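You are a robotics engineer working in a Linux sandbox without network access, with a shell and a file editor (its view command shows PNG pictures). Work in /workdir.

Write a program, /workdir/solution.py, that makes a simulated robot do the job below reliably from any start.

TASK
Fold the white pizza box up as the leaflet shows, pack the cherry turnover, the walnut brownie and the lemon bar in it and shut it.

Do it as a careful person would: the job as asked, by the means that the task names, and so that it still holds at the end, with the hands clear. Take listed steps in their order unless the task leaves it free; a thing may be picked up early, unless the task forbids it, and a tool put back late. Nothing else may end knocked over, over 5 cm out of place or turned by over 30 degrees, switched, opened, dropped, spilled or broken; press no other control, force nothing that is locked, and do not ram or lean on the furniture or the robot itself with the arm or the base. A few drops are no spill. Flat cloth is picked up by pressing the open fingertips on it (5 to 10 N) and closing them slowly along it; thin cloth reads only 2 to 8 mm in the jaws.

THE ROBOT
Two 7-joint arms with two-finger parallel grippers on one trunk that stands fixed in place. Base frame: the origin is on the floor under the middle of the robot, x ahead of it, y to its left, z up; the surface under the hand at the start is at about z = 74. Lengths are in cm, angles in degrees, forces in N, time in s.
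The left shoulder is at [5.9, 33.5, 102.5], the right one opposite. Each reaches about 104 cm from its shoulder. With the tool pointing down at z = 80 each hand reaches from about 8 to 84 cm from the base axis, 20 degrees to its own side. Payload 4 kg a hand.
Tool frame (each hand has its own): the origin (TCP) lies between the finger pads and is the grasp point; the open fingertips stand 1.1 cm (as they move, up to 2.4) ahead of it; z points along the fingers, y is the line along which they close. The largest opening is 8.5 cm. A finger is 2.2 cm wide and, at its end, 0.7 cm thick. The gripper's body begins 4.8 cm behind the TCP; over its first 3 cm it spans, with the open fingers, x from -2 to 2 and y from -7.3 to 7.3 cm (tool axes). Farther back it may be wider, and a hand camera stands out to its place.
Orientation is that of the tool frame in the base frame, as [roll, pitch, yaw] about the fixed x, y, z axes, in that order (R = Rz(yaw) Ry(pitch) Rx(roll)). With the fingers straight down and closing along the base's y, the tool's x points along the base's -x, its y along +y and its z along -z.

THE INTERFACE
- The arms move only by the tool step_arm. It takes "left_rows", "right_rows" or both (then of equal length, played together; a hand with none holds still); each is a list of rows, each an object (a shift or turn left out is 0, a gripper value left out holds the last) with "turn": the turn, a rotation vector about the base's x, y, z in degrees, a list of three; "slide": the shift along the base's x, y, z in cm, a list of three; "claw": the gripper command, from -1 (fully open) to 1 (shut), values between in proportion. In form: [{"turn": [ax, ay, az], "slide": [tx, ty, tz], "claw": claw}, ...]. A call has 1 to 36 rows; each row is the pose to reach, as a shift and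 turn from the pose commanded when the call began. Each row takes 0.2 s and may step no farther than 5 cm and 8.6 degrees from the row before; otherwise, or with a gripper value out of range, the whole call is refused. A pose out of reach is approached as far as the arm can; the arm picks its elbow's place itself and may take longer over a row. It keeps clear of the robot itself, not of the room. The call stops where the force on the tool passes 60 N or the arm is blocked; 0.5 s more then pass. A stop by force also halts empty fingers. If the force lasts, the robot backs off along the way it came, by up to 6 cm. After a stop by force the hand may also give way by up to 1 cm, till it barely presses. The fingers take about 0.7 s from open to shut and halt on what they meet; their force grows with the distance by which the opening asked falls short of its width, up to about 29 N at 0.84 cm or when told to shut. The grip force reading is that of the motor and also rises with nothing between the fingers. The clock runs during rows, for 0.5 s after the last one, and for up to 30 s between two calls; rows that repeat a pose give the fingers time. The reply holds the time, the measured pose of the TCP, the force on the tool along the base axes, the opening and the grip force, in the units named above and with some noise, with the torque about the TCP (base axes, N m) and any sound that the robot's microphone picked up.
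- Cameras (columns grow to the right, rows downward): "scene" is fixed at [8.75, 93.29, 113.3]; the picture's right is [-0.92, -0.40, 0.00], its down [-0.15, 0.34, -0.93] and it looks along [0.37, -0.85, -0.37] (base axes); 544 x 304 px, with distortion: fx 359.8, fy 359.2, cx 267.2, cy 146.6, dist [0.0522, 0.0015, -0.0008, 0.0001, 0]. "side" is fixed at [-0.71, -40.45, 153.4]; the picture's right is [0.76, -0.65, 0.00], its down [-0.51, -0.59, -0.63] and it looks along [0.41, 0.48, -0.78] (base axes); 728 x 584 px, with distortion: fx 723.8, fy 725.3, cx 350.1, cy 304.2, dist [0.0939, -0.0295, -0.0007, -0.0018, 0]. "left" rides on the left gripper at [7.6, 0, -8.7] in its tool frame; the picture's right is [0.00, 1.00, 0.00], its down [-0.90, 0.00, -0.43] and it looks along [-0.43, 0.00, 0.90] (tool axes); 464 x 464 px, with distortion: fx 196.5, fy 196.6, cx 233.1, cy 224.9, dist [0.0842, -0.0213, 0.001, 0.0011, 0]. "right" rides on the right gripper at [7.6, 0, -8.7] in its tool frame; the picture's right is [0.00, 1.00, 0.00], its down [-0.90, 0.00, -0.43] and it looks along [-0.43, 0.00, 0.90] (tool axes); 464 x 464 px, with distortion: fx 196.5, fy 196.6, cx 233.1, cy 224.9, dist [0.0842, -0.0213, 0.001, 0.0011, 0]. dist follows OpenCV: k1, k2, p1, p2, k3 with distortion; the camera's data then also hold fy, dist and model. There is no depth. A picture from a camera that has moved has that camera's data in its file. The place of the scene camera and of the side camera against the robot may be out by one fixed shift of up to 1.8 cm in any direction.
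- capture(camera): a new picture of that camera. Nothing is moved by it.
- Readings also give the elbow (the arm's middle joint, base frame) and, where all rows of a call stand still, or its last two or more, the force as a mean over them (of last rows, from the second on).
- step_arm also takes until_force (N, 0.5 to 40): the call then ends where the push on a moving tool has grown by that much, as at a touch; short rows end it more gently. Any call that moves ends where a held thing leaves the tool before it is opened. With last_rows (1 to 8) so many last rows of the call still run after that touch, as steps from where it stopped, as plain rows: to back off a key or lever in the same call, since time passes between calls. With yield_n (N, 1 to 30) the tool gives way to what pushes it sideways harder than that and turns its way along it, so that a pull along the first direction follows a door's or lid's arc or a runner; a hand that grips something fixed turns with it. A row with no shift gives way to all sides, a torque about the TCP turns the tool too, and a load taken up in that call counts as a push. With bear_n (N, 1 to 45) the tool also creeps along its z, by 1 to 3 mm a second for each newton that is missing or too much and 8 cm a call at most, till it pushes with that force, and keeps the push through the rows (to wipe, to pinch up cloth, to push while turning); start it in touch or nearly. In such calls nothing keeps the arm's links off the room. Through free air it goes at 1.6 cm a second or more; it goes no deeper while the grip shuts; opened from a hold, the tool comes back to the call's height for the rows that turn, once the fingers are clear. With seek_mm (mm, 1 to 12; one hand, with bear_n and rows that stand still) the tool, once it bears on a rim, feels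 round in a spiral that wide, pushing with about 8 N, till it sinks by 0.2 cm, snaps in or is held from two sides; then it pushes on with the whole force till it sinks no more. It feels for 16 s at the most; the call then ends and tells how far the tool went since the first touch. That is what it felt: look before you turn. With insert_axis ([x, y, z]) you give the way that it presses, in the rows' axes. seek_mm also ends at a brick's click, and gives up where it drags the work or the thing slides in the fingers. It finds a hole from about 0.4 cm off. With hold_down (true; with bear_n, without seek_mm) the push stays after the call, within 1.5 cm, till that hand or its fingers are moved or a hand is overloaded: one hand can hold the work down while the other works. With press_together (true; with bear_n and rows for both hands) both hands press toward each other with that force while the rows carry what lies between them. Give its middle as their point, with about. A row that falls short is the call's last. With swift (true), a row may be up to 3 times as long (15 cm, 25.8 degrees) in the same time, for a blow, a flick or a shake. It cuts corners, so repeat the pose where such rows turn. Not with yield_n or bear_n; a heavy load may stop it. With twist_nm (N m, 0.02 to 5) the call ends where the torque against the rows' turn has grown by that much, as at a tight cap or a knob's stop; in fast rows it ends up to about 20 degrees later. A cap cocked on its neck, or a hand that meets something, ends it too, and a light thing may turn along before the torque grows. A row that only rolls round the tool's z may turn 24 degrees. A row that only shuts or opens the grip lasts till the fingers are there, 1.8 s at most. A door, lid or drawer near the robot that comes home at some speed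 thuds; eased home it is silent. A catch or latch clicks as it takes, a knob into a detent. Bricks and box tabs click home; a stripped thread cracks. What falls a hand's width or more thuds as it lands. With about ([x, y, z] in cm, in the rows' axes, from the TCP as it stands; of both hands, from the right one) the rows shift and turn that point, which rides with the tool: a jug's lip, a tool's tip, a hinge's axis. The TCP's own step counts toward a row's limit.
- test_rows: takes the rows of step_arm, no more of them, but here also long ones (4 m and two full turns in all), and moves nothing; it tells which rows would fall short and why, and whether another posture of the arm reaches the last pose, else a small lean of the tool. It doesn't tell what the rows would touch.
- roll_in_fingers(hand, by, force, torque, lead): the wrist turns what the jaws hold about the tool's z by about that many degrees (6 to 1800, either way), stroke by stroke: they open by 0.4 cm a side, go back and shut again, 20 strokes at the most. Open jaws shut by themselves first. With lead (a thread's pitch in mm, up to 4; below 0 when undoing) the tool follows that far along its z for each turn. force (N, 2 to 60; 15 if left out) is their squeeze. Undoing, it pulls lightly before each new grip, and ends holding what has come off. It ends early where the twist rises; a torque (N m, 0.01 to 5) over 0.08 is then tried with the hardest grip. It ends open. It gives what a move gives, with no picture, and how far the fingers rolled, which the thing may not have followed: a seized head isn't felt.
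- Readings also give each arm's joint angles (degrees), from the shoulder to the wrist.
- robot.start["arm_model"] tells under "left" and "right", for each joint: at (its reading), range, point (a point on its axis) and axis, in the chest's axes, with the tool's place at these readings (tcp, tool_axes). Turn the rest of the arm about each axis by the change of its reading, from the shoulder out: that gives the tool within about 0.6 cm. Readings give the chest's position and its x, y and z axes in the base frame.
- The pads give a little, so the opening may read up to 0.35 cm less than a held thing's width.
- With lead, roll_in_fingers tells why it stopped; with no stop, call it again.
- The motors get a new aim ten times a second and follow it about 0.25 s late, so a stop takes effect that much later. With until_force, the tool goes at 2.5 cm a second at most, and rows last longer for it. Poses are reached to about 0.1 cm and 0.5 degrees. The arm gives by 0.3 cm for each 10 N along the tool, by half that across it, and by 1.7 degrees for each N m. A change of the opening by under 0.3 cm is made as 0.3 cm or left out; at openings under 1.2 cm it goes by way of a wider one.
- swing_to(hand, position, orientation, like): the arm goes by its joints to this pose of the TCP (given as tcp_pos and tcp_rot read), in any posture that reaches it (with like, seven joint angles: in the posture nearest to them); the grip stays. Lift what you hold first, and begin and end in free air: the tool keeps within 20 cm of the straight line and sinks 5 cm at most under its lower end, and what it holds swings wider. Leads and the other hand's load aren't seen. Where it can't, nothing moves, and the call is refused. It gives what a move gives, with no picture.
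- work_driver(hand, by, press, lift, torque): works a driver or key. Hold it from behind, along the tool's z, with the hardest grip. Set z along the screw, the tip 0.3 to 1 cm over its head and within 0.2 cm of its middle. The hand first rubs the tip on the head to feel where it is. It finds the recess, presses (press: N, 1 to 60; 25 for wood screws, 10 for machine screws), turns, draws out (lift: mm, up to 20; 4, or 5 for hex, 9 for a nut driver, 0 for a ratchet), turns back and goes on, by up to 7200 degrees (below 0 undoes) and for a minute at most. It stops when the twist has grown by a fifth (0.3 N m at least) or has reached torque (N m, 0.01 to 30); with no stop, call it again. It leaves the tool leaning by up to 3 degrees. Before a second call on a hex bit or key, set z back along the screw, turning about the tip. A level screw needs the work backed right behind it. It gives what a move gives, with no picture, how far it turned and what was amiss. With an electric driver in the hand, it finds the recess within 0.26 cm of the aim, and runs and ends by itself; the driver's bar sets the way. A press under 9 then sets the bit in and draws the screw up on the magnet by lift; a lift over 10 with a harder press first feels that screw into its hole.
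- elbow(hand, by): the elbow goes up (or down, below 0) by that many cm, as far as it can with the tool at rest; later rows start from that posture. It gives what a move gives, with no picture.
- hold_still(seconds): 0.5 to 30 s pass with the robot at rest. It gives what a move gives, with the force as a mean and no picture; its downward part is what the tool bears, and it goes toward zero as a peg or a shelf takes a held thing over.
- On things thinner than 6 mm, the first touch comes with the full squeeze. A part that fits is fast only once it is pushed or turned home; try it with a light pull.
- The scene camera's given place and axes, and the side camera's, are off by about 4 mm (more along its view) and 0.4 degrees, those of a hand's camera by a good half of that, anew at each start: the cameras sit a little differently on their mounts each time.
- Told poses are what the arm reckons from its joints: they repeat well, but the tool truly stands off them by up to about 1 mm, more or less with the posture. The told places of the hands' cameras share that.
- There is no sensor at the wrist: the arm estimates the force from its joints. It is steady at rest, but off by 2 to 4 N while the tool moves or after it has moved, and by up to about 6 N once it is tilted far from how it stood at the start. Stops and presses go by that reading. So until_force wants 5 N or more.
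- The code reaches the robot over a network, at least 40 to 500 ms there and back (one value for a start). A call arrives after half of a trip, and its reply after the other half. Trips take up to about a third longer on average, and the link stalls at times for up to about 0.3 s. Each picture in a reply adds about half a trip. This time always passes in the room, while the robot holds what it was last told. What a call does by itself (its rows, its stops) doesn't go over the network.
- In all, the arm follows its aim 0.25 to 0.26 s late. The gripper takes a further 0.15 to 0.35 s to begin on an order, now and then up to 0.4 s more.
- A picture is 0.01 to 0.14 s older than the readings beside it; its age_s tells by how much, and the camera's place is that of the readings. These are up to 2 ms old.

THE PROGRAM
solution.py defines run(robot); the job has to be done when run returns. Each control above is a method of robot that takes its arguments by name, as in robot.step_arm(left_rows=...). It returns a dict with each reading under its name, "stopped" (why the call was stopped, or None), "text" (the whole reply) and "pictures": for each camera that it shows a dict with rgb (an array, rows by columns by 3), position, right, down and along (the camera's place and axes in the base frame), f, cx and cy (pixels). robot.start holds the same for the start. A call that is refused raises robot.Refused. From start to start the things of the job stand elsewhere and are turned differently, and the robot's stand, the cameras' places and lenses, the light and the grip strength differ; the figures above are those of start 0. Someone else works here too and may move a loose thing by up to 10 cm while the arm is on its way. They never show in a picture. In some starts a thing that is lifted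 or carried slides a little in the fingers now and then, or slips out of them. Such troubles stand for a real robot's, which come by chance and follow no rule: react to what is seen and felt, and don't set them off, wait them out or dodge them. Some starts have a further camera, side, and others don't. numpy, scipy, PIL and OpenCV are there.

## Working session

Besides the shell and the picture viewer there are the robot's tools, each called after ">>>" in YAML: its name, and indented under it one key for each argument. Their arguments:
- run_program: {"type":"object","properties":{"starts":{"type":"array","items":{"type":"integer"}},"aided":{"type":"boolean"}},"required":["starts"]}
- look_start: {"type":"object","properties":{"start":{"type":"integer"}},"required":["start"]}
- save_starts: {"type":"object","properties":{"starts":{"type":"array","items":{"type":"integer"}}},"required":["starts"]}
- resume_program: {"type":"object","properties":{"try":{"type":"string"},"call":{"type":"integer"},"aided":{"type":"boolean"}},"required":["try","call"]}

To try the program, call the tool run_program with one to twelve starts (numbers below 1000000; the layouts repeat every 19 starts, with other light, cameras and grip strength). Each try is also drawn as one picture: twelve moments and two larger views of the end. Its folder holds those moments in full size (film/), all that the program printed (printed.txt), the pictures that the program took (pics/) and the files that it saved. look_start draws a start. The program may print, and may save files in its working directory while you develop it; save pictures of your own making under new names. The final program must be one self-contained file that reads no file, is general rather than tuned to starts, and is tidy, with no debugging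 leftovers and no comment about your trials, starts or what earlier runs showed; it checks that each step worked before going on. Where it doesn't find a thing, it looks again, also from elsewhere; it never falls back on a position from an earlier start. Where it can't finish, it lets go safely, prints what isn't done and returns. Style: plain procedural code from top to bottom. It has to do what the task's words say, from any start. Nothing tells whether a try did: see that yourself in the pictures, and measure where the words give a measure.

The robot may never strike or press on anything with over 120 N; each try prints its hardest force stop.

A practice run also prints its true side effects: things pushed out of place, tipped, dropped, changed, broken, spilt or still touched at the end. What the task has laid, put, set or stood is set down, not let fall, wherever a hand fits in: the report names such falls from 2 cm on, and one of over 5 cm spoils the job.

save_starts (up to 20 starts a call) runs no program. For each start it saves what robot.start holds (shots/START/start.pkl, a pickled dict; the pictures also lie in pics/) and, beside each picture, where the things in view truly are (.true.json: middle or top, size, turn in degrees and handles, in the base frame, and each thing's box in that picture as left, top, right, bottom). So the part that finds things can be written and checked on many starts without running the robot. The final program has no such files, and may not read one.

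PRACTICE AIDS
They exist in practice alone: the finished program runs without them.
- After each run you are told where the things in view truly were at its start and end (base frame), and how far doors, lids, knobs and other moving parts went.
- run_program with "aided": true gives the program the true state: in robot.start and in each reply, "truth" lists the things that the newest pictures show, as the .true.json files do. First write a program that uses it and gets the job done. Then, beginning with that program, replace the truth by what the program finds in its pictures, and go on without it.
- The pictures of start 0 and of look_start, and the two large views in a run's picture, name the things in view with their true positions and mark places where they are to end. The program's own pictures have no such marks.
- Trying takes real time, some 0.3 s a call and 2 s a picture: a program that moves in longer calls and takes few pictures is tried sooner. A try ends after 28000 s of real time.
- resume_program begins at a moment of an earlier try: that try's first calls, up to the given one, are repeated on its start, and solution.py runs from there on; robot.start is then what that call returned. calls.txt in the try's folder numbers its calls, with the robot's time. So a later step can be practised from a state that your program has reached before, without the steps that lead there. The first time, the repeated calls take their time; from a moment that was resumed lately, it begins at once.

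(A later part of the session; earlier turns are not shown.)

```bash
cd /workdir; cat dev/p1_head.py dev/p2_*.py dev/p3_*.py dev/p4_*.py
```

```text
"""Fold the pizza box, pack the three pastries in it and shut it.

Lengths are in cm, angles in degrees. Most places are given in the box frame: its origin is on the
table under the middle of the box's floor, y runs from the front wall to the lid, z is up, and +x is
the side farther from the robot.
"""
import cv2
import numpy as np
from scipy.optimize import least_squares
from scipy.spatial.transform import Rotation

X, Y, Z = np.eye(3)
TABLE = 74.0
CARD = 0.14          # half the card's thickness
CELL = 0.5           # cell of the table maps
MAP_X, MAP_Y = np.arange(5, 100, CELL), np.arange(-60, 85, CELL)
S = {}               # what the program knows: the robot, its aims, the box's pose and creases


class Failed(Exception):
    pass


def unit(v):
    return np.asarray(v, float) / np.linalg.norm(v)


def rot(axis, angle):
    return Rotation.from_rotvec(unit(axis) * np.radians(angle)).as_matrix()


def turn_between(R0, R1):
    return np.degrees(Rotation.from_matrix(R1 @ R0.T).as_rotvec())


def turned(by, R):
    return Rotation.from_rotvec(np.radians(by)).as_matrix() @ R


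def placed(points, place):
    """Points of a thing's own frame in the base frame, for a place (x, y, yaw) on the table."""
    return np.asarray(points, float) @ rot(Z, place[2]).T + [place[0], place[1], TABLE]


# ---------------------------------------------------------------- shapes

def both_ways(half):
    return half + [(-x, y) for x, y in reversed(half)]


# The blank's panels: the panel it hangs on, a point on its crease, its outward way and its outline.
PANELS = {
    "floor": (None, (0, 0), Y, both_ways([(9.15, -9.65), (9.15, 9.67)])),
    "front": ("floor", (0, -9.65), -Y, both_ways([(9.25, -9.65), (9.25, -14.45)])),
    "rim": ("front", (0, -14.45), -Y, both_ways([(8.9, -14.45), (8.9, -15.11)])),
    "inner": ("rim", (0, -15.11), -Y, both_ways([(8.9, -15.11), (8.55, -19.6), (6.8, -19.8)])),
    "back": ("floor", (0, 9.67), Y, both_ways([(9.15, 9.67), (9.15, 14.48)])),
    "lid": ("back", (0, 14.48), Y, both_ways([(8.85, 14.48), (8.85, 32.8)])),
    "flap": ("lid", (0, 32.8), Y, both_ways([(8.3, 32.8), (7.2, 36.7)])),
}
SIDE = {-1: "near ", 1: "far "}
for sign, side in SIDE.items():
    for part, parent, crease, out, outline in (
            ("side", "floor", (9.15, 0), sign * X, [(9.15, -9.3), (13.97, -9.3), (13.97, 9.3), (9.15, 9.3)]),
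            ("front ear", side + "side", (0, -9.3), -Y,
             [(9.4, -9.3), (13.85, -9.3), (13.85, -13.2), (12.8, -15.15), (9.4, -15.15)]),
            ("back ear", side + "side", (0, 9.3), Y, [(9.4, 9.3), (13.85, 9.3), (13.85, 13), (12.8, 14.8), (9.4, 14.8)]),
            ("wing", "lid", (8.7, 0), sign * X,
             [(8.7, 15.2), (9, 15.2), (10.5, 15.9), (11.8, 17.6), (12.82, 19.5), (12.82, 30.6), (8.9, 32.1)])):
        PANELS[side + part] = (parent, (sign * crease[0], crease[1]), out, [(sign * x, y) for x, y in outline])


def slab(outline, low, high):
    return np.array([(x, y, z) for x, y in outline for z in (low, high)], float)


def bar(length, width, height):
    return slab(both_ways([(length / 2, -width / 2), (length / 2, width / 2)]), 0, height)


TURNOVER = np.vstack([slab(both_ways([(4.6, -1.9), (4.5, -1.1), (3.9, 0.15), (2.9, 1.1), (1.5, 1.72), (0.4, 1.9)]), 0, 0.6),
                      slab(both_ways([(2.2, -0.9), (1.2, 0.3)]), 1.5, 2.0)])
# The pastries: the solid (x is its length), the opening that holds it gently and its place in the box.
PASTRIES = {
    "cherry turnover": (TURNOVER, 3.66, (0, -3.9, 0)),
    "walnut brownie": (bar(7.3, 4.0, 1.7), 3.96, (3.4, 3.4, 90)),
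    "lemon bar": (bar(8.1, 4.1, 2.0), 3.82, (-3.4, 3.4, 90)),
}


def on_panel(name, points, creases):
    """Where points of the flat blank that ride on this panel are, with the creases at these angles."""
    points = np.asarray(points, float)
    while name != "floor":
        parent, crease, out, _ = PANELS[name]
        pivot = np.r_[crease, CARD]
        points = (points - pivot) @ rot(np.cross(out, Z), creases.get(name, 0)).T + pivot
        name = parent
    return points


def box_solids(changed=None):
    creases = {**S["creases"], **(changed or {})}
    return [on_panel(name, slab(panel[3], 0, 2 * CARD), creases) for name, panel in PANELS.items()]


# ---------------------------------------------------------------- seeing

def view_of(picture, camera):
    """A picture with its pixels sorted: the table is told from all else by its green tint."""
    rgb = cv2.GaussianBlur(picture["rgb"].astype(np.float32), (0, 0), 0.7)
    red, green, blue = rgb.transpose(2, 0, 1)
    tint = (green - red) / (green + red + 10)
    greenish = (tint > 0.07) & (green > 60)
    table_tint, table_light = (np.median(v[greenish]) if greenish.any() else usual
                               for v, usual in ((tint, 0.14), (green, 160)))
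    light = rgb.max(axis=2) / table_light
    table = (tint > table_tint - 0.07) & (light > 0.35)
    warmth = (red - blue) / (red + blue + 10)
    brown = (tint < -0.08) & (light > 0.3) & (light < 0.8)
    gripper = cv2.morphologyEx(np.uint8((light < 0.45) & ~table & (tint > -0.08)), cv2.MORPH_OPEN, np.ones((4, 4))) > 0
    return dict(picture, camera=camera, green=(green - red) / table_light, light=light, warmth=warmth, table=table,
                brown=brown, gripper=gripper, axes=np.array([picture["right"], picture["down"], picture["along"]], float).T)


def in_camera(view, points):
    mount = S["mount"].get(view["camera"], np.zeros(6))
    seen = (np.asarray(points, float) - view["position"]) @ view["axes"]
    return turned(mount[3:], np.eye(3)).T.dot((seen - mount[:3]).reshape(-1, 3).T).T.reshape(seen.shape)


def pixels(view, points):
    seen = in_camera(view, points)
    depth = np.maximum(seen[..., 2], 1e-3)
    x, y = np.clip(seen[..., 0] / depth, -3, 3), np.clip(seen[..., 1] / depth, -3, 3)
    k1, k2, p1, p2, k3 = view.get("dist", np.zeros(5))
    r2 = np.minimum(x * x + y * y, 2.5)
    grow = 1 + r2 * (k1 + r2 * (k2 + r2 * k3))
    return np.stack([view["f"] * (x * grow + 2 * p1 * x * y + p2 * (r2 + 2 * x * x)) + view["cx"],
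                     view.get("fy", view["f"]) * (y * grow + 2 * p2 * x * y + p1 * (r2 + 2 * y * y)) + view["cy"]], -1)


def sample(image, at, outside=0.0):
    at = at.astype(np.float32)
    return cv2.remap(image.astype(np.float32), at[..., 0], at[..., 1], cv2.INTER_LINEAR, borderValue=outside)


def table_map(view, image, height=0.0):
    """A picture's values laid out over the table."""
    grid = np.stack(np.meshgrid(MAP_X, MAP_Y, [TABLE + height], indexing="ij"), -1)[:, :, 0]
    return sample(image, pixels(view, grid))


def shadows(view, solids, place, height=0.0):
    """Each solid's corners, as seen from the camera against the table (or a level above it)."""
    eye = np.array(view["position"], float)
    for solid in solids:
        rays = placed(solid, place) - eye
        yield (eye + rays * ((TABLE + height - eye[2]) / np.minimum(rays[:, 2:], -1.0)))[:, :2].astype(np.float32)


def cover(view, solids, place, height=0.0):
    """The cells of the table map that these solids hide."""
    mask = np.zeros((len(MAP_X), len(MAP_Y)), np.uint8)
    for shadow in shadows(view, solids, place, height):
        corners = (cv2.convexHull(shadow)[:, 0] - [MAP_X[0], MAP_Y[0]]) / CELL
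        cv2.fillConvexPoly(mask, np.round(16 * corners[:, ::-1]).astype(np.int32), 1, shift=4)
    return mask


def grown(mask, by):
    size = 2 * int(round(abs(by) / CELL)) + 1
    disc = cv2.getStructuringElement(cv2.MORPH_ELLIPSE, (size, size))
    return (cv2.dilate if by > 0 else cv2.erode)(mask.astype(np.uint8), disc)


def search(view, evidence, solids, near, yaws, band, height=0.0):
    """The place where the solids' outline best has evidence (+1) inside and table (-1) around it."""
    best = (-np.inf, None)
    for yaw in yaws:
        mask = cover(view, solids, (near[0], near[1], yaw), height)
        pattern = 2.0 * mask - grown(mask, band) - grown(mask, -band)
        rows, columns = np.nonzero(pattern)
        anchor = np.array([(columns.min() + columns.max()) // 2, (rows.min() + rows.max()) // 2])
        pattern = pattern[rows.min():rows.max() + 1, columns.min():columns.max() + 1]
        score = cv2.filter2D(evidence.astype(np.float32), -1, pattern / np.abs(pattern).sum(),
                             anchor=(int(anchor[0] - columns.min()), int(anchor[1] - rows.min())),
                             borderType=cv2.BORDER_CONSTANT)
        _, top, _, where = cv2.minMaxLoc(score)
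        if top > best[0]:
            best = (top, np.r_[near[:2] + CELL * (where - anchor)[::-1], yaw])
    return best


def outline(view, solids, place):
    """Points on the solids' outline in this view, as mixtures of their corners, and the outward ways in the picture.
    Steep panels seen from outside are left out, as they take on the table's tint."""
    flat = list(shadows(view, solids, place))
    rings = [cv2.convexHull(shadow, returnPoints=False)[:, 0] for shadow in flat]
    corners = placed(np.vstack(solids), place)
    single = np.split(np.eye(len(corners)), np.cumsum([len(solid) for solid in solids]))
    points, onward = [], []
    for k, (solid, ring) in enumerate(zip(solids, rings)):
        low, high = single[k][:2] @ corners
        if unit(high - low) @ unit(view["position"] - low) < -0.15 and unit(high - low)[2] > -0.5:
            continue
        others = [flat[j][rings[j]] for j in range(len(solids)) if j != k]
        for a, b in zip(ring, np.roll(ring, -1)):
            count = int(np.linalg.norm(solid[b] - solid[a]) / 0.6)
            way = flat[k][b] - flat[k][a]
            for part in (np.arange(count) + 0.5) / max(count, 1):
                beside = flat[k][a] + part * way + 0.5 * unit([way[1], -way[0]])
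                if all(cv2.pointPolygonTest(other, tuple(beside), True) < -0.4 for other in others):
                    points.append((1 - part) * single[k][a] + part * single[k][b])
                    onward.append(single[k][b] - single[k][a])
    points, onward = np.array(points), np.array(onward)
    along = pixels(view, (points + 0.02 * onward) @ corners) - pixels(view, points @ corners)
    along /= np.linalg.norm(along, axis=1, keepdims=True) + 1e-9
    return points, np.c_[-along[:, 1], along[:, 0]]


def edges(view, solids, place, reach):
    """For points of the outline, where the picture turns into table within reach; and how many were in sight."""
    mixtures, outward = outline(view, solids, place)
    points = mixtures @ placed(np.vstack(solids), place)
    at = pixels(view, points)
    span = np.clip(reach * view["f"] / in_camera(view, points)[:, 2], 2, 24)
    steps = np.arange(-28, 28.1, 0.5)
    rays = at[:, None] + steps[:, None] * outward[:, None]
    green, table, hidden = sample(view["green"], rays), sample(view["table"], rays), sample(view["gripper"], rays, 1.0)
    clean = (table[:, 10:] > 0.9) & (hidden[:, :-10] < 0.1) & (green[:, 10:] - green[:, :-10] > 0.075)
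    slope = np.where(clean & (np.abs(steps[5:-5]) <= span[:, None]), green[:, 6:-4] - green[:, 4:-6], 0)
    rows, peak = np.arange(len(points)), slope.argmax(axis=1)
    around = green[rows[:, None], peak[:, None] + np.arange(11)]
    shares = np.clip((around - around[:, :1]) / np.maximum(around[:, -1:] - around[:, :1], 1e-3), 0, 1)
    offset = steps[peak + 5] + 0.5 * (5.5 - shares.sum(axis=1))
    found = slope[rows, peak] > 0
    rays = points - view["position"]
    on_table = view["position"][0] + rays[:, 0] * (TABLE - view["position"][2]) / rays[:, 2] > S["edge"] + 0.5
    in_sight = (hidden[:, 50:63].max(axis=1) < 0.1) & on_table
    return (view, mixtures[found], outward[found], (at + offset[:, None] * outward)[found]), np.sum(found | in_sight)


def misses(matches, solids, place):
    """How far the outline lies off the edges found, in units of what is to be expected."""
    view, mixtures, outward, at = matches
    points = mixtures @ placed(np.vstack(solids), place)
    scale = view["f"] / in_camera(view, points)[:, 2]
    doubt = (0.04 if view["camera"] in S["mount"] else 0.25) + 0.03 * (points[:, 2] - TABLE)
    return np.sum((pixels(view, points) - at) * outward, axis=1) / np.hypot(0.4, scale * doubt)


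def fit(view, solids, place, bent=(), leeway=1.0):
    """The place refined on the picture's edges, the count of points that agree and their share.
    The solids may also give toward (or away from) each of their bent forms."""
    corners, cuts = np.vstack(solids), np.cumsum([len(solid) for solid in solids])[:-1]
    bends = np.array([np.vstack(form) - corners for form in bent]).reshape((-1,) + corners.shape)
    guess = values = np.r_[place, np.zeros(len(bent))]
    scales = np.r_[leeway * np.array([0.5, 0.5, 1.5]), np.ones(len(bent))]

    def shaped(values):
        return np.split(corners + np.tensordot(values[3:], bends, 1), cuts), values[:3]

    def residuals(values):
        off = misses(matches, *shaped(values)) * 0.5 / reach
        return np.r_[np.sign(off) * np.sqrt(np.log1p(off ** 2)), (values - guess) / scales]

    for reach in (1.6 * leeway, 0.8, 0.5):
        matches, in_sight = edges(view, *shaped(values), reach)
        if len(matches[1]) < 8:
            return guess[:3], 0, 0.0
        values = least_squares(residuals, values, x_scale=scales, ftol=1e-4).x
    agree = np.sum(np.abs(misses(matches, *shaped(values))) < 2.5)
    return values[:3], agree, agree / max(in_sight, 1)


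def card_evidence(view):
    return table_map(view, 1.0 * (~view["table"] & (view["light"] > 0.7)) - view["table"])


# ---------------------------------------------------------------- moving

SHOULDER = {"left": np.array([5.9, 33.5, 102.5]), "right": np.array([5.9, -33.5, 102.5])}
OTHER = {"left": "right", "right": "left"}
DOWN = np.diag([-1.0, 1.0, -1.0])
POSTURE = {"left": [-30, 25, -45, 90, 20, 85, 60], "right": [-25, 25, -45, 90, 20, 85, 60]}     # joints mid-range
HOME_YAWS = {"left": (40, 300), "right": (-290, 10)}
OPEN = 8.5
FACE = 1.1           # half a finger's width


def tool(yaw, tilt=0.0, toward=0.0):
    """Fingers down, turned by yaw, with the wrist leaning by tilt toward a heading."""
    return rot(rot(Z, toward) @ Y, tilt) @ rot(Z, yaw) @ DOWN


def tips_ahead(width):
    return np.sqrt(5.71 ** 2 - (width / 2 - 0.55) ** 2) - 3.27


def pose(point, R, width=0.0, finger=(0, 0, 0), frame=None):
    """The row that puts the middle of the fingertips (shifted by finger, in tool axes) at a point of the box."""
    frame = S["box"] if frame is None else frame
    return placed(point - R @ (finger + tips_ahead(width) * Z), frame), rot(Z, frame[2]) @ R, width


def measured(hand):
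    reply = S["reply"]
    return (np.array(reply[hand + "_tcp_pos"], float),
            Rotation.from_euler("xyz", reply[hand + "_tcp_rot"], degrees=True).as_matrix())


def force(hand):
    return np.array(S["reply"][hand + "_force"], float)


def opening(hand):
    return float(np.clip(S["reply"][hand + "_gripper_width"], 0, OPEN))


def carrying():
    """Whether the right hand's fingers bear on a pastry. The force is small, so it is read up to three times."""
    for _ in range(3 if S["load"] else 0):
        if S["reply"]["right_finger_force"] > 0.35:
            return True
        wait(0.5)
    return False


def fingertip(hand, finger=(0, 0, 0)):
    """Where the middle of the fingertips (shifted by finger) is, in the box frame."""
    p, R = measured(hand)
    return (p + R @ (finger + tips_ahead(opening(hand)) * Z) - placed([0, 0, 0], S["box"])) @ rot(Z, S["box"][2])


def pushed_back(hand):
    """How far the hand is kept from its aim by what it touches, in the box's axes."""
    return (measured(hand)[0] - S[hand][0]) @ rot(Z, S["box"][2])


def wait(seconds):
    S["reply"] = S["robot"].hold_still(seconds=seconds)


def rows_along(start, way, step, turn):
    rows = []
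    p0, R0 = start
    for p1, R1, width in way:
        by = turn_between(R0, R1)
        count = max(1, int(np.ceil(max(np.linalg.norm(p1 - p0) / step, np.linalg.norm(by) / turn))))
        rows += [(p0 + (p1 - p0) * k / count, turned(by * k / count, R0), width) for k in range(1, count + 1)]
        p0, R0 = p1, R1
    return rows


def play(hand, rows, **options):
    """One call of step_arm. A stop leaves both arms where they are, so a hand that holds down presses anew."""
    p0, R0 = S[hand]
    orders = [{"slide": (p - p0).tolist(), "turn": turn_between(R0, R).tolist()} for p, R, _ in rows]
    for order, (_, _, width) in zip(orders, rows):
        if width is not None:
            order["claw"] = float(np.clip(1 - width / 4.26, -1, 1))
    reply = S["reply"] = S["robot"].step_arm(**{hand + "_rows": orders}, **options)
    S["clicks"] += reply["text"].count("click")
    trouble = reply["stopped"] or ("out of reach" if "out of reach" in reply["text"] else None)
    S[hand] = measured(hand) if trouble else rows[-1][:2]
    if reply["stopped"]:
        other, aim = OTHER[hand], S[OTHER[hand]]
        S[other] = measured(other)
        if np.linalg.norm(S[other][0] - aim[0]) > 0.5 and S["holder"] == other:
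            play(other, rows_along(S[other], [aim + (None,)], 0.6, 8))
    return trouble


def go(hand, way, step=3.0, turn=8.0, **options):
    """Move through the poses (position, axes, opening); fails where the hand is stopped or falls short."""
    rows = rows_along(S[hand], way, step, turn)
    while rows:
        trouble = play(hand, rows[:36], **options)
        if trouble and S["load"] and not carrying():
            raise Failed("the pastry has slipped out of the fingers")
        if trouble and "left the tool" in trouble:
            done = int(trouble.split("row ")[1].split()[0])
            rest = rows[min(done, len(rows) - 1):]
            rows = rows_along(S[hand], rest[:1], step, turn) + rest[1:]
        elif trouble and not (trouble == "out of reach" and np.linalg.norm(S[hand][0] - rows[:36][-1][0]) < 0.3):
            raise Failed("the %s hand could not go on (%s)" % (hand, trouble.split(";")[0]))
        else:
            rows = rows_along(S[hand], rows[36:37], step, turn) + rows[37:]


def lower(hand, target):
    """A short way near things: it ends at a touch."""
    go(hand, [target], step=0.5, until_force=12)


def set_opening(hand, width):
    go(hand, [S[hand] + (width,)] * 4)


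def wrist_distance(hand, wrist):
    return np.linalg.norm(wrist - SHOULDER[hand], axis=-1)


def in_reach(hand, point, R, frame=None, farthest=69.0):
    """The tool's axes, leant as far as it takes to bring the wrist within the arm's range."""
    frame = S["box"] if frame is None else frame
    for _ in range(45):
        arm = placed(point - 33.4 * R[:, 2], frame) - SHOULDER[hand]
        if 26.5 < np.linalg.norm(arm) < farthest:
            break
        R = rot(np.cross(Z, arm @ rot(Z, frame[2])), 1.0 if np.linalg.norm(arm) < 40 else -1.0) @ R
    return R


def yaw_and_lean(hand, R):
    """The tool's yaw, within the range of this hand's wrist, and its lean from upright."""
    yaw = np.degrees(np.arctan2(-R[1, 0] - R[0, 1], R[1, 1] - R[0, 0]))
    yaw = (yaw + 45) % 360 - 45 if hand == "left" else (yaw - 45) % -360 + 45
    return np.r_[yaw, turn_between(tool(yaw), R)]


def home(hand):
    """A place on the hand's own side where it can turn freely."""
    y = np.clip(S["box"][1] + 45, 50, 64) if hand == "left" else min(S["box"][1] - 34, -18)
    return np.array([41, y, TABLE + 24])


def take_posture(hand):
    """Swing the arm, high over the table, into the posture from which the wrist turns freely either way."""
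    side = np.sign(SHOULDER[hand][1])
    for x, y, z in ((40, 38, 110), (44, 30, 112), (36, 44, 106)):
        try:
            S["reply"] = S["robot"].swing_to(hand=hand, position=[x, side * y, z], orientation=[180, 0, -90 * side],
                                             like=POSTURE[hand])
        except S["robot"].Refused:
            continue
        S[hand] = measured(hand)
        return
    raise Failed("the %s arm cannot swing round" % hand)


def travel(hand, target, height=12.0, alone=False):
    """Up, across and down to the target. Wide turns are made at home, unless the other hand is far off."""
    (p0, R0), (p1, R1, width) = S[hand], target
    start, end = yaw_and_lean(hand, R0), yaw_and_lean(hand, R1)
    stops = [(p0, start)]
    if abs(end[0] - start[0]) > 60 and not alone:
        stops += [(home(hand), np.r_[np.clip(axes[0], *HOME_YAWS[hand]), 0, 0, 0]) for axes in (start, end)]
    stops = [(np.r_[p[:2], max(p[2], TABLE + height)], a) for p, a in stops + [(p1, end)]]
    way = [(stops[0][0], R0, None)]
    for (pa, a), (pb, b) in zip(stops, stops[1:]):
        count = int(max(np.linalg.norm(b - a) / 8, np.linalg.norm(pb - pa) / 4)) + 1
        for part in np.arange(1, count + 1) / count:
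            axes = a + part * (b - a)
            way.append((pa + part * (pb - pa), turned(axes[1:], tool(axes[0])), width))
    go(hand, way + [target], step=4.5, turn=8.5)


def park(hand, height=12.0):
    yaw = np.clip(yaw_and_lean(hand, S[hand][1])[0], *HOME_YAWS[hand])
    travel(hand, (home(hand) + max(0, height - 24) * Z, tool(yaw), None), height, alone=True)
```

```bash
cd /workdir; cat dev/p5_*.py
```

```text
# ---------------------------------------------------------------- finding things

def take(camera):
    """A picture from rest. A hand that looks is in free air, so its aim is where it stands."""
    wait(0.5)
    if camera in OTHER and np.linalg.norm(pushed_back(camera)) > 0.25:
        S[camera] = measured(camera)
    return view_of(S["robot"].capture(camera=camera)["pictures"][camera], camera)


def expect(*options):
    """Believe the first of these settings of the creases, till a view speaks for another one."""
    S["creases"].update(options[0])
    S["options"] = options


def likeliest(view):
    """Note the setting of the creases that the view bears out clearly best."""
    options = ({},) + S["options"]
    evidence = table_map(view, 0.5 * (~view["table"] & ~view["gripper"]) - view["table"])
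    evidence[MAP_X < S["edge"] + 1] = 0
    scores = [np.sum(evidence * cover(view, box_solids(option), S["box"])) for option in options]
    S["creases"].update(options[int(np.argmax(scores)) if max(scores) > scores[0] + 6 else 0])


def box_in(view):
    """The box's place in this view: where it was, or wherever else it clearly fits better. None if in doubt."""
    solids = box_solids()
    bent = [box_solids({name: angle + (9 if angle < 0 else 4)}) for name, angle in S["creases"].items() if angle]
    place, count, share = fit(view, solids, S["box"], bent, 0.5)
    if share < 0.85:
        found = search(view, card_evidence(view), solids, S["box"], S["box"][2] + np.arange(-45, 46, 3), 2.5)[1]
        other = max((fit(view, solids, guess, bent) for guess in (S["box"], found)), key=lambda result: result[1])
        if other[1] > 1.15 * count + 5:
            return other[0] if other[1] >= 70 and other[2] > 0.7 else None
    return place if count >= 25 and share > 0.6 else None


def note_food(view):
    """Keep the map of the clear table up to date, as pastries may have been moved."""
    food = table_map(view, view["brown"] | (view["warmth"] > 0.25)) > 0.3
    food[(grown(cover(view, box_solids(), S["box"]), 1.5) > 0) | (MAP_X < S["edge"] + 2)[:, None]] = False
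    S["clear"] = S["clear"] & (grown(food, 2.0) == 0) | (table_map(view, view["table"]) > 0.9)


def look(hand):
    """Find the box and the likeliest setting of its creases, from where the hand is or else from higher up.
    Returns the view and how far the box had moved."""
    for rise in (0, 8, 8):
        if rise:
            play(hand, rows_along(S[hand], [(S[hand][0] + rise * Z, S[hand][1], None)], 3, 8))
        view = take(hand)
        likeliest(view)
        place = box_in(view)
        if place is not None:
            ends = [[0, -12, 0], [0, 28, 0]]
            moved = np.linalg.norm(placed(ends, place) - placed(ends, S["box"]), axis=1).max()
            S["box"] = place
            likeliest(view)
            note_food(view)
            return view, moved
    raise Failed("the box is not to be seen")


def check_room(hand, edge, out):
    """See that nothing has come to lie before this edge of the blank, where the fingers are to go down."""
    view = take(hand)
    cells = np.stack(np.meshgrid(MAP_X, MAP_Y, [TABLE], indexing="ij"), -1)[:, :, 0]
    cells = (cells - placed(edge, S["box"])) @ rot(Z, S["box"][2])
    off, aside = cells @ out, np.abs(cells @ np.cross(Z, out))
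    things = (table_map(view, ~view["table"] & ~view["gripper"]) > 0.9) & (MAP_X > S["edge"] + 1.5)[:, None]
    things &= (off > 1) & (off < 10) & (aside < 10)
    S["clear"] &= ~things
    if np.sum(things & (off < 3.8) & (aside < 6)) > 1:
        raise Failed("something lies in the way of the fingers")


def hover(hand, point, R, width=0.0, finger=(0, 0, 0), height=10.0):
    """Bring the hand over a point of the box and make sure that the box is still there."""
    for _ in range(3):
        travel(hand, pose(np.r_[point[:2], height], R, width, finger), height)
        if look(hand)[1] < 1.5:
            return
        if S["holder"]:
            raise Failed("the box has slid from under the hand")
    raise Failed("the box does not stay in place")


def look_over(hand, y, R, height=18.0):
    """A view from over the box's middle line, with the other hand parked."""
    point = np.array([0, y, height])
    travel(hand, pose(point, in_reach(hand, point, R), OPEN), height, alone=True)
    return look(hand)


def map_table(views):
    """Note the table's near edge, and where the table is clear (or hidden only by the blank)."""
    table = sum(table_map(view, view["table"]) > 0.9 for view in views) > 0
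    S["edge"] = MAP_X[np.argmax(table.sum(axis=1) > 30)]
    S["clear"] = table | (grown(cover(views[0], box_solids(), S["box"]), 1.0) > 0) | (MAP_X < S["edge"] + 1.5)[:, None]


def first_sight(pictures):
    """Roughly find the blank and the table. Returns how well the blank's outline fits."""
    views = [view_of(picture, camera) for camera, picture in pictures.items()]
    evidence = np.clip(sum(card_evidence(view) * (1 if view["camera"] in OTHER else 0.4) for view in views), -1, 1)
    overhead = {"position": [50, 0, 1000]}
    score, S["box"] = search(overhead, evidence, box_solids(), np.array([50.0, 5.0]), np.arange(-180, 180, 3), 2.5)
    map_table(views)
    return score


def calibrate(views):
    """Fit the flat blank's place together with the way each hand's camera sits on its mount."""
    def settle(values):
        S["box"], S["mount"] = values[:3], {"left": values[3:9], "right": values[9:]}

    def residuals(values):
        settle(values)
        return np.concatenate([misses(m, solids, values[:3]) for m in matches] + [3 * values[3:] / np.tile([0.2] * 3 + [0.25] * 3, 2)])

    solids, values = box_solids(), np.r_[S["box"], np.zeros(12)]
    for reach in (1.6, 0.8, 0.5):
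        settle(values)
        matches = [edges(view, solids, values[:3], reach)[0] for view in views]
        values = least_squares(residuals, values, loss="soft_l1", f_scale=2.0).x
    settle(values)


def survey():
    """Find the blank and the clear part of the table, looking from several sides with each hand."""
    score = first_sight(S["robot"].start["pictures"])
    for hand in OTHER:
        take_posture(hand)
    for hand in OTHER:
        park(hand)
    if score < 0.4:
        first_sight({camera: take(camera) for camera in ("left", "right", "scene")})
    views = []
    for hand, y, yaws in (("left", 10, (0, 90, 180)), ("right", -4, (-180, -90, 0))):
        for yaw, height in zip(yaws, (24, 15, 24)):
            view, moved = look_over(hand, y, tool(yaw - S["box"][2]), height)
            if views and moved > 2.5:
                raise Failed("the blank has moved")
            views.append(view)
        park(hand)
    calibrate(views)
    map_table(views)


def pastry_in(view, name, near=None):
    """The place of a pastry on the table in this view, or None."""
    solids = [PASTRIES[name][0]]
    light, warm = view["light"], view["warmth"] > 0.25
    own = {"cherry turnover": warm & (light > 0.65), "walnut brownie": view["brown"],
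           "lemon bar": ~warm & (light > 0.8) & ~view["table"]}[name]
    own = table_map(view, own, 1.0)
    solid = table_map(view, ~view["table"] & ~view["gripper"], 1.0)
    evidence = solid * (cv2.blur(own, (5, 5)) > 0.2) - table_map(view, view["table"], 1.0)
    evidence[grown(cover(view, box_solids(), S["box"], 1.0), 0.5) > 0] = -0.5
    evidence[MAP_X < S["edge"]] = 0
    near, least = (np.array(view["position"][:2]), 0.35) if near is None else (near, 0.2)
    score, place = search(view, evidence, solids, near, np.arange(0, 360 if name == "cherry turnover" else 180, 10), 1.0, 1.0)
    place = search(view, evidence, solids, place, place[2] + np.arange(-20, 21, 5), 1.0, 1.0)[1]
    place, _, share = fit(view, solids, fit(view, solids, place)[0])
    colour = np.mean(own[cover(view, solids, place, 1.0) > 0])
    return place if score > 0.5 and share > 0.7 and colour > least else None


def find_pastry(name):
    """Look over the table from one place after another."""
    for x, y in ((48, -16), (38, -24), (60, -10), (58, -30), (40, 0)):
        point = np.array([x, y, 24])
        travel("right", pose(point, in_reach("right", point, tool(0), (0, 0, 0)), OPEN, frame=(0, 0, 0)), alone=True)
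        place = pastry_in(take("right"), name)
        if place is not None:
            return place
    raise Failed("the %s is not to be seen" % name)


def footprint(name, place, margin):
    """A pastry's outline on the box's floor, with a margin."""
    length, width = np.ptp(PASTRIES[name][0][:, :2], axis=0) + 2 * margin
    return cv2.boxPoints(((place[0], place[1]), (length, width), place[2]))


def food_in_box():
    """The place (in the box frame) and size of the food in the box that is not yet accounted for, or None."""
    view = look_over("right", -7.5, tool(-90))[0]
    steps = np.arange(-8.4, 8.41, 0.1)
    at = pixels(view, placed(np.stack(np.meshgrid(steps, steps, [1.4]), -1)[:, :, 0], S["box"]))
    warmth, light = sample(view["warmth"], at), sample(view["light"], at)
    food = np.uint8((warmth > np.percentile(warmth, 40) + 0.13) | (light < 0.45 * np.median(light)))
    food[sample(view["table"] | view["gripper"], at) > 0.1] = 0
    for name, place in S["packed"].items():
        cv2.fillConvexPoly(food, np.int32((footprint(name, place, 0.6) - steps[0]) / 0.1), 0)
    count, patches = cv2.connectedComponents(cv2.dilate(food, np.ones((7, 7))))
    rows, columns = max((np.nonzero(food * (patches == k)) for k in range(count)), key=lambda cells: len(cells[0]))
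    if len(rows) < 100:
        return None
    (x, y), size, yaw = cv2.minAreaRect(np.float32(np.c_[steps[columns], steps[rows]]))
    return (np.array([x, y, yaw + 90 * (size[0] < size[1])]), np.sort(size)[::-1]) if min(size) > 1.2 else None
```

```bash
cd /workdir; cat dev/p6_*.py
```

```text
# ---------------------------------------------------------------- holding and moving the box

def press(hand, load):
    """Press straight down with the fingertips, which are just over the card, as hard as asked or as the arm will."""
    tare = force(hand)
    outward = unit((S[hand][0] - SHOULDER[hand]) * [1, 1, 0])
    go(hand, [(S[hand][0] - 0.5 * Z, S[hand][1], None)])
    for want in (load / 2, load, load, load):
        miss = want * Z - (force(hand) - tare)
        shift = -0.05 * miss - 0.02 * (miss[2] * outward + (miss @ outward) * Z)
        shift *= np.clip((3.0 - np.linalg.norm(pushed_back(hand))) / np.linalg.norm(shift), 0, 1)
        go(hand, [(S[hand][0] + shift, S[hand][1], None)], step=0.4)
    S["holder"] = hand
    if force(hand)[2] - tare[2] < 0.4 * load:
        raise Failed("the %s hand bears on nothing" % hand)


def hold(hand, point, R, load):
    """Hold the box down at a point of its floor or lid."""
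    R = in_reach(hand, np.r_[point, 0], R)
    hover(hand, point, R)
    lower(hand, pose(np.r_[point, 1.0], R))
    press(hand, load)


def release():
    hand, S["holder"] = S["holder"], None
    p = measured(hand)[0]
    go(hand, [(p + 0.1 * Z, S[hand][1], None), (p + Z, S[hand][1], None)], step=0.5)


def best_place(clear, reached):
    """Where the box suits a step best: these areas of its frame clear, these points in reach of an upright hand."""
    def cost(x, y):
        total = abs(x - 46) + 0.6 * abs(y - 8) + 10 * max(0, S["edge"] + 12 - x)
        for x0, x1, y0, y1 in clear:
            total += np.sum(~S["clear"][np.ix_((MAP_X > x + x0) & (MAP_X < x + x1), (MAP_Y > y + y0) & (MAP_Y < y + y1))])
        for hand, point in reached:
            distance = wrist_distance(hand, placed(np.r_[point, 32.5], (x, y, 0)))
            total += 40 * max(0, 26 - distance, distance - 71)
        return total

    best = min(((x, y) for x in range(30, 60) for y in range(4, 34)), key=lambda place: cost(*place))
    good = cost(*S["box"][:2]) < cost(*best) + 3 or np.linalg.norm(S["box"][:2] - best) < 0.7
    return None if good and abs(S["box"][2]) < 4 else np.r_[best, 0.0]


def place_box(clear, reached):
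    """Slide the box by its near side to where the next step has room, if it is not there already."""
    target = best_place(clear, reached)
    if target is None:
        return
    park("left")
    point = np.array([-9.15, -2, 2.4])
    R = in_reach("right", point, tool(-90), farthest=71)
    hover("right", point, R, 4.0)
    lower("right", pose(point, R, 4.0))
    go("right", [pose(point, R)] * 4)
    if not 0.12 < opening("right") < 0.7:
        raise Failed("the near side is not between the fingers")
    start = S["box"]
    go("right", [pose(point, R, frame=start + part * (target - start)) for part in np.linspace(0, 1, 16)[1:]], step=1.0)
    S["box"] = target
    set_opening("right", 3.5)
    hover("right", point, R, 4.0)
    if np.linalg.norm(S["box"][:2] - target[:2]) > 2 or abs(S["box"][2]) > 4:
        raise Failed("the box did not come along")


# ---------------------------------------------------------------- folding

EAR_BACK = -20       # the floor bends a side's ears back as the side is folded over


def inner_face(R, out):
    """From the fingertips' middle to the fingers' narrow face that looks against out, in tool axes."""
    return -np.sign(out @ R[:, 0]) * FACE * X


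def behind_panel(crease, out, length, angle, R, under, bite=0.0):
    """The row that has the open fingers' narrow faces behind the edge of a panel that stands at this angle."""
    cos, sin = np.cos(np.radians(angle)), np.sin(np.radians(angle))
    if angle < 90:
        off, z = length * cos + CARD * sin - bite, length * sin - CARD * cos - under
    else:
        off, z = (length - under) * cos + (CARD - bite) * sin, (length - under) * sin - (CARD - bite) * cos
    return pose(crease + off * out + (CARD + z) * Z, R, OPEN, inner_face(R, out))


def lift_edge(hand, crease, out, length, R, give):
    """Get a flat panel off the table. One finger pushes on its edge and lifts it by friction; then the hand
    swivels so that the other finger, still down at the table, takes it over, and rises with it.
    Returns whether it is felt there, its angle, the hand's sag and how far it aims into the edge."""
    along, half, lift = np.cross(Z, out), OPEN / 2 + 0.35, 0.62
    swivel, roll = 4.0, np.degrees(lift / (2 * half))

    def finger(first):
        return inner_face(R, out) + (1 if first else -1) * np.sign(along @ R[:, 1]) * half * Y

    def at(first, gap, z, swivelled, rolled):
        point = crease + (length + gap) * out + (1 if first else -1) * half * along + z * Z
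        return pose(point, rot(Z, swivelled) @ rot(out, rolled) @ rot(along, 1) @ R, OPEN, finger(first))

    lower(hand, at(True, 0.7, 0.6, swivel, 0))
    go(hand, [at(True, 0.5, -0.17, swivel, -1), at(True, -0.6, -0.17, swivel, -1)], step=0.2)
    bite = np.clip(0.6 + give - pushed_back(hand) @ out, 0.4, 1.3)
    go(hand, [at(True, -bite, -0.17, swivel, -1), at(True, -bite, 0.25, swivel, 0.4 * roll)], step=0.12, turn=1)
    sag = np.clip(0.25 - fingertip(hand, finger(True))[2], -0.3, 0.3)
    go(hand, [at(True, -bite, lift + sag, swivel, roll)], step=0.12, turn=1)
    sag = np.clip(sag + lift - fingertip(hand, finger(True))[2], -0.3, 0.4)
    bite += 0.05
    way = [at(True, -bite, lift + sag, swivel, roll), at(False, -bite, sag, -swivel, roll)]
    for z in np.arange(0.2, 0.45 * length, 0.2):
        left = np.interp(z / length, [0.15, 0.4], [1, 0])
        way.append(at(False, np.sqrt(length ** 2 - (z + lift) ** 2) - length - bite, z + sag, -swivel * left, roll * left))
    go(hand, way[:2], step=0.15, turn=1.3)
    go(hand, way[2:])
    return pushed_back(hand) @ out > 0.4 * give, np.degrees(np.arcsin((z + lift) / length)), sag, bite


def raise_panel(hand, crease, out, length, R, top, give=0.75):
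    """Lift a flat panel and bend it up to the angle top; the fingers stay on it.
    A panel that is never felt may stand part way up already, so the last attempt goes on regardless."""
    edge = crease + length * out
    for attempt in range(4):
        if attempt:
            go(hand, [(S[hand][0] + rot(Z, S["box"][2]) @ (2.0 * out), S[hand][1], None)])
        hover(hand, edge + 0.7 * out, R, OPEN, inner_face(R, out))
        lower(hand, pose(edge + 0.7 * out + 3.2 * Z, R, OPEN, inner_face(R, out)))
        check_room(hand, edge, out)
        felt, start, sag, bite = lift_edge(hand, crease, out, length, R, give + 0.07 * attempt)
        if felt:
            break
    way = []
    for angle in np.linspace(start + 3, top, int((top - start) / 4)):
        p, axes, _ = behind_panel(crease, out, length, angle, R, np.interp(angle, [35, 70], [0.62, 1.0]),
                                  np.interp(angle, [start, 60], [bite, 0.35]))
        way.append((p + np.interp(angle, [35, 90], [sag, 0]) * Z, axes, OPEN))
    go(hand, way)


def fold_panel(hand, name, y, length, R, top):
    """Fold a side, a wing or the flap. Card springs back to 0.6 of the angle it was kept at, so it goes to top."""
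    _, (crease_x, _), out, _ = PANELS[name]
    crease, rest = np.array([crease_x, y, 0]), 0.6 * top
    ears = [ear for ear, panel in PANELS.items() if panel[0] == name]
    options = [{name: rest, **dict.fromkeys(ears, EAR_BACK)}, {name: 35}, {name: 0}]
    expect({}, *options)
    raise_panel(hand, crease, out, length, R, top)
    aim = top
    for _ in range(3):
        touch = fingertip(hand, inner_face(R, out)) - crease - CARD * Z
        angle = np.degrees(np.arctan2(touch[2], touch @ out) + np.arcsin(CARD / np.hypot(touch[2], touch @ out)))
        if angle > top - 1.5:
            break
        aim += min(top - angle, 8)
        go(hand, [behind_panel(crease, out, length, aim, R, 1.0, 0.35)], step=0.2)
    wait(25)
    go(hand, [behind_panel(crease, out, length, a, R, 1.0) for a in np.arange(top, rest - 30, -8)])
    expect(*options)
    travel(hand, pose(crease + (length + 0.7) * out + 15 * Z, R, OPEN, inner_face(R, out)))
    likeliest(take(hand))
    if S["creases"][name] != rest:
        raise Failed("the %s does not stand" % name)
    release()


def fold_near_side():
    """The left hand folds a side that lies well to the left, so that the arms do not cross."""
    wrist = placed([-15.5, 0, 32.5], S["box"])
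    if wrist[1] > 16 and wrist_distance("left", wrist) > 28:
        hold("right", (3, 0), tool(-180, 20, -70), 35)
        fold_panel("left", "near side", 0, 4.82, tool(0), 148)
    else:
        hold("left", (4, 0), tool(180, 15, 45), 35)
        fold_panel("right", "near side", 0, 4.82, tool(0), 148)


BLANK_AREAS = [(-13.5, 15.5, -17, 34), (-10.5, 10.5, -24.5, -17)]


def fold_far_side():
    place_box(BLANK_AREAS + [(0, 23, -6, 6)], [("left", (16, 0))])
    park("left")
    hold("right", (-4, 0), tool(0, 15, -135), 35)
    fold_panel("left", "far side", 0, 4.82, tool(180), 148)


def fold_ear(hand, sign, way_y, R, top):
    """Swing an ear in with the shut fingers, which stand behind it like a post."""
    corner = np.array([sign * 9.15, way_y * 9.3, 2.4])
    R = in_reach(hand, corner + 2 * sign * X, R, farthest=72)

    def post(angle, over=0.0):
        turn = rot(Z, sign * way_y * angle)
        along, behind = turn @ (way_y * Y), turn @ (sign * X)
        gap = CARD + FACE * abs(behind @ R[:, 0]) + 1.3 * abs(behind @ R[:, 1])
        return pose(corner + 3.8 * along + gap * behind + over * Z, R)

    travel(hand, post(-42, 6), 10)
    lower(hand, post(-42))
    go(hand, [post(angle) for angle in np.linspace(-42, top, 24)])
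    wait(10)
    go(hand, [post(angle) for angle in np.linspace(top, 55, 9)])


def fold_ears(hand, end, R, top):
    """Fold in those of the ears at one end that are seen to stick out."""
    way_y, rest = 1 if end == "back" else -1, 0.58 * top
    names = {sign: "%s%s ear" % (side, end) for sign, side in SIDE.items()}
    expect({}, *({names[-1]: a, names[1]: b} for a in (rest, EAR_BACK) for b in (rest, EAR_BACK)))
    point = np.array([0, way_y * 14, 14])
    for _ in range(3):
        hover(hand, point, in_reach(hand, point, R), OPEN, height=14)
        if all(S["creases"][name] == rest for name in names.values()):
            return
        for sign, name in names.items():
            if S["creases"][name] != rest:
                fold_ear(hand, sign, way_y, R, top)
                S["creases"][name] = rest
    raise Failed("one of the %s ears is not folded in" % end)


def place_for_walls():
    place_box(BLANK_AREAS + [(0, 16, -15, 15)], [("left", (-13, 12)), ("right", (11, -12))])


def fold_back_ears():
    place_for_walls()
    park("left")
    hold("right", (0, -5), tool(-270, 20, -90), 15)
    fold_ears("left", "back", tool(270), 165)
    release()


def hold_behind_front():
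    if S["holder"] != "left":
        place_for_walls()
        park("right")
        hold("left", (0, 5), tool(270, 20, 90), 35)


def fold_front_ears():
    hold_behind_front()
    fold_ears("right", "front", tool(-270), 146)


def raise_front():
    """Stand the front wall up and bend its inner part over, which then springs half way back."""
    hold_behind_front()
    R = tool(-270)
    raise_panel("right", np.array([0, -9.65, 0]), -Y, 10.22, R, 88, give=0.55)
    expect(dict(front=50, rim=30, inner=5), dict(front=0, rim=0, inner=0))
    over = [pose([0, -9.35, 4.94] + rot(X, -angle) @ [0, -CARD, 4.2], R, OPEN, inner_face(R, -Y))
            for angle in np.arange(5, 86, 5)]
    go("right", over)
    go("right", over[::-2] + [pose([0, -16, 10.5], R, OPEN, inner_face(R, -Y))])
    travel("right", pose([0, -20, 14], R, OPEN))
    likeliest(take("right"))
    if S["creases"]["front"] == 0:
        raise Failed("the front wall is still flat")


def outer_finger(y, z, tilt, width=4.0):
    """The right hand astride the front wall, with the outer finger's pad at this place."""
    return pose([0, y, z], tool(0, tilt, -90), width, -width / 2 * Y)


def roll_inner_wall():
    """Push the front wall upright with one finger while the other rolls the inner wall down behind it.
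    That finger goes on past the wall's edge, to push it home from low down."""
    hold_behind_front()
    travel("right", outer_finger(-18, 3.4, 50), 16)
    go("right", [outer_finger(-9.6, 3.8, 50)], step=0.6)
    go("right", [outer_finger(-9.5, z, tilt) for z, tilt in ((3.0, 30), (2.5, 15), (2.3, 0), (0.75, 0))], step=0.4, turn=3)
    go("right", [outer_finger(-9.5, 0.75, 0, width) for width in (3.4, 2.8, 2.2, 1.6) for _ in range(4)])


def pinch_wall():
    """Pinch the inner wall no harder than it takes to bring its tabs over their slots."""
    for width in (0.85, 0.5, 0.15):
        go("right", [outer_finger(-9.7, 1.0, 0, 0.85)[:2] + (width,)] * 7)
        if opening("right") < 1.02:
            return


def press_tabs_home():
    """The left hand presses on the wall's top, and the right one eases its pinch so that the tabs can sink."""
    R = tool(180, 20, 30)
    go("left", [pose([3, 4, 9], tool(270, 20, 90)), pose([7, -2, 8], tool(225, 25, 45)), pose([7, -9.25, 8], R)])
    for attempt in range(3):
        if attempt:
            pinch_wall()
        lower("left", pose([7, -9.25, 6.3], R))
        press("left", 50)
        set_opening("right", 1.6)
        release()
        if S["clicks"] >= 2:
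            break
    go("left", [pose([7, -9.25, 9], R), pose([7, 4, 12], R)])
    set_opening("right", 4.5)
    travel("right", pose([0, -9.3, 12], tool(0), 4.5))


def lock_front():
    """The wall counts as locked once its tabs are heard to click and it is seen to stand."""
    locked, sprung = dict(front=90, rim=88, inner=92), dict(front=53, rim=54, inner=42)
    if S["clicks"] < 2:
        roll_inner_wall()
        pinch_wall()
        expect(sprung, locked)
        release()
        press_tabs_home()
    expect(locked if S["clicks"] else sprung, locked, sprung)
    park("left")
    look_over("right", -6, tool(0))
    if not S["clicks"] or S["creases"]["front"] != 90:
        S["clicks"] = 0
        raise Failed("the front wall's tabs have not caught")


BOX_AREAS = [(-13.5, 10.5, -12.5, 41)]


def fold_far_wing():
    place_box(BOX_AREAS + [(0, 22, 19, 31)], [("left", (15, 25))])
    park("left")
    hold("right", (-2.5, 24.5), tool(0, 20, -110), 35)
    fold_panel("left", "far wing", 25, 4.12, tool(180), 146)


def fold_near_wing():
    place_box(BOX_AREAS, [("left", (-14.7, 25))])
    park("left")
    hold("right", (2.5, 24.5), tool(-180, 20, -70), 35)
    fold_panel("left", "near wing", 25, 4.12, tool(0), 146)


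def fold_flap():
    park("left")
    hold("right", (0, 19.5), tool(0, 15, -110), 35)
    fold_panel("left", "flap", 32.8, 3.9, tool(270), 136)
```

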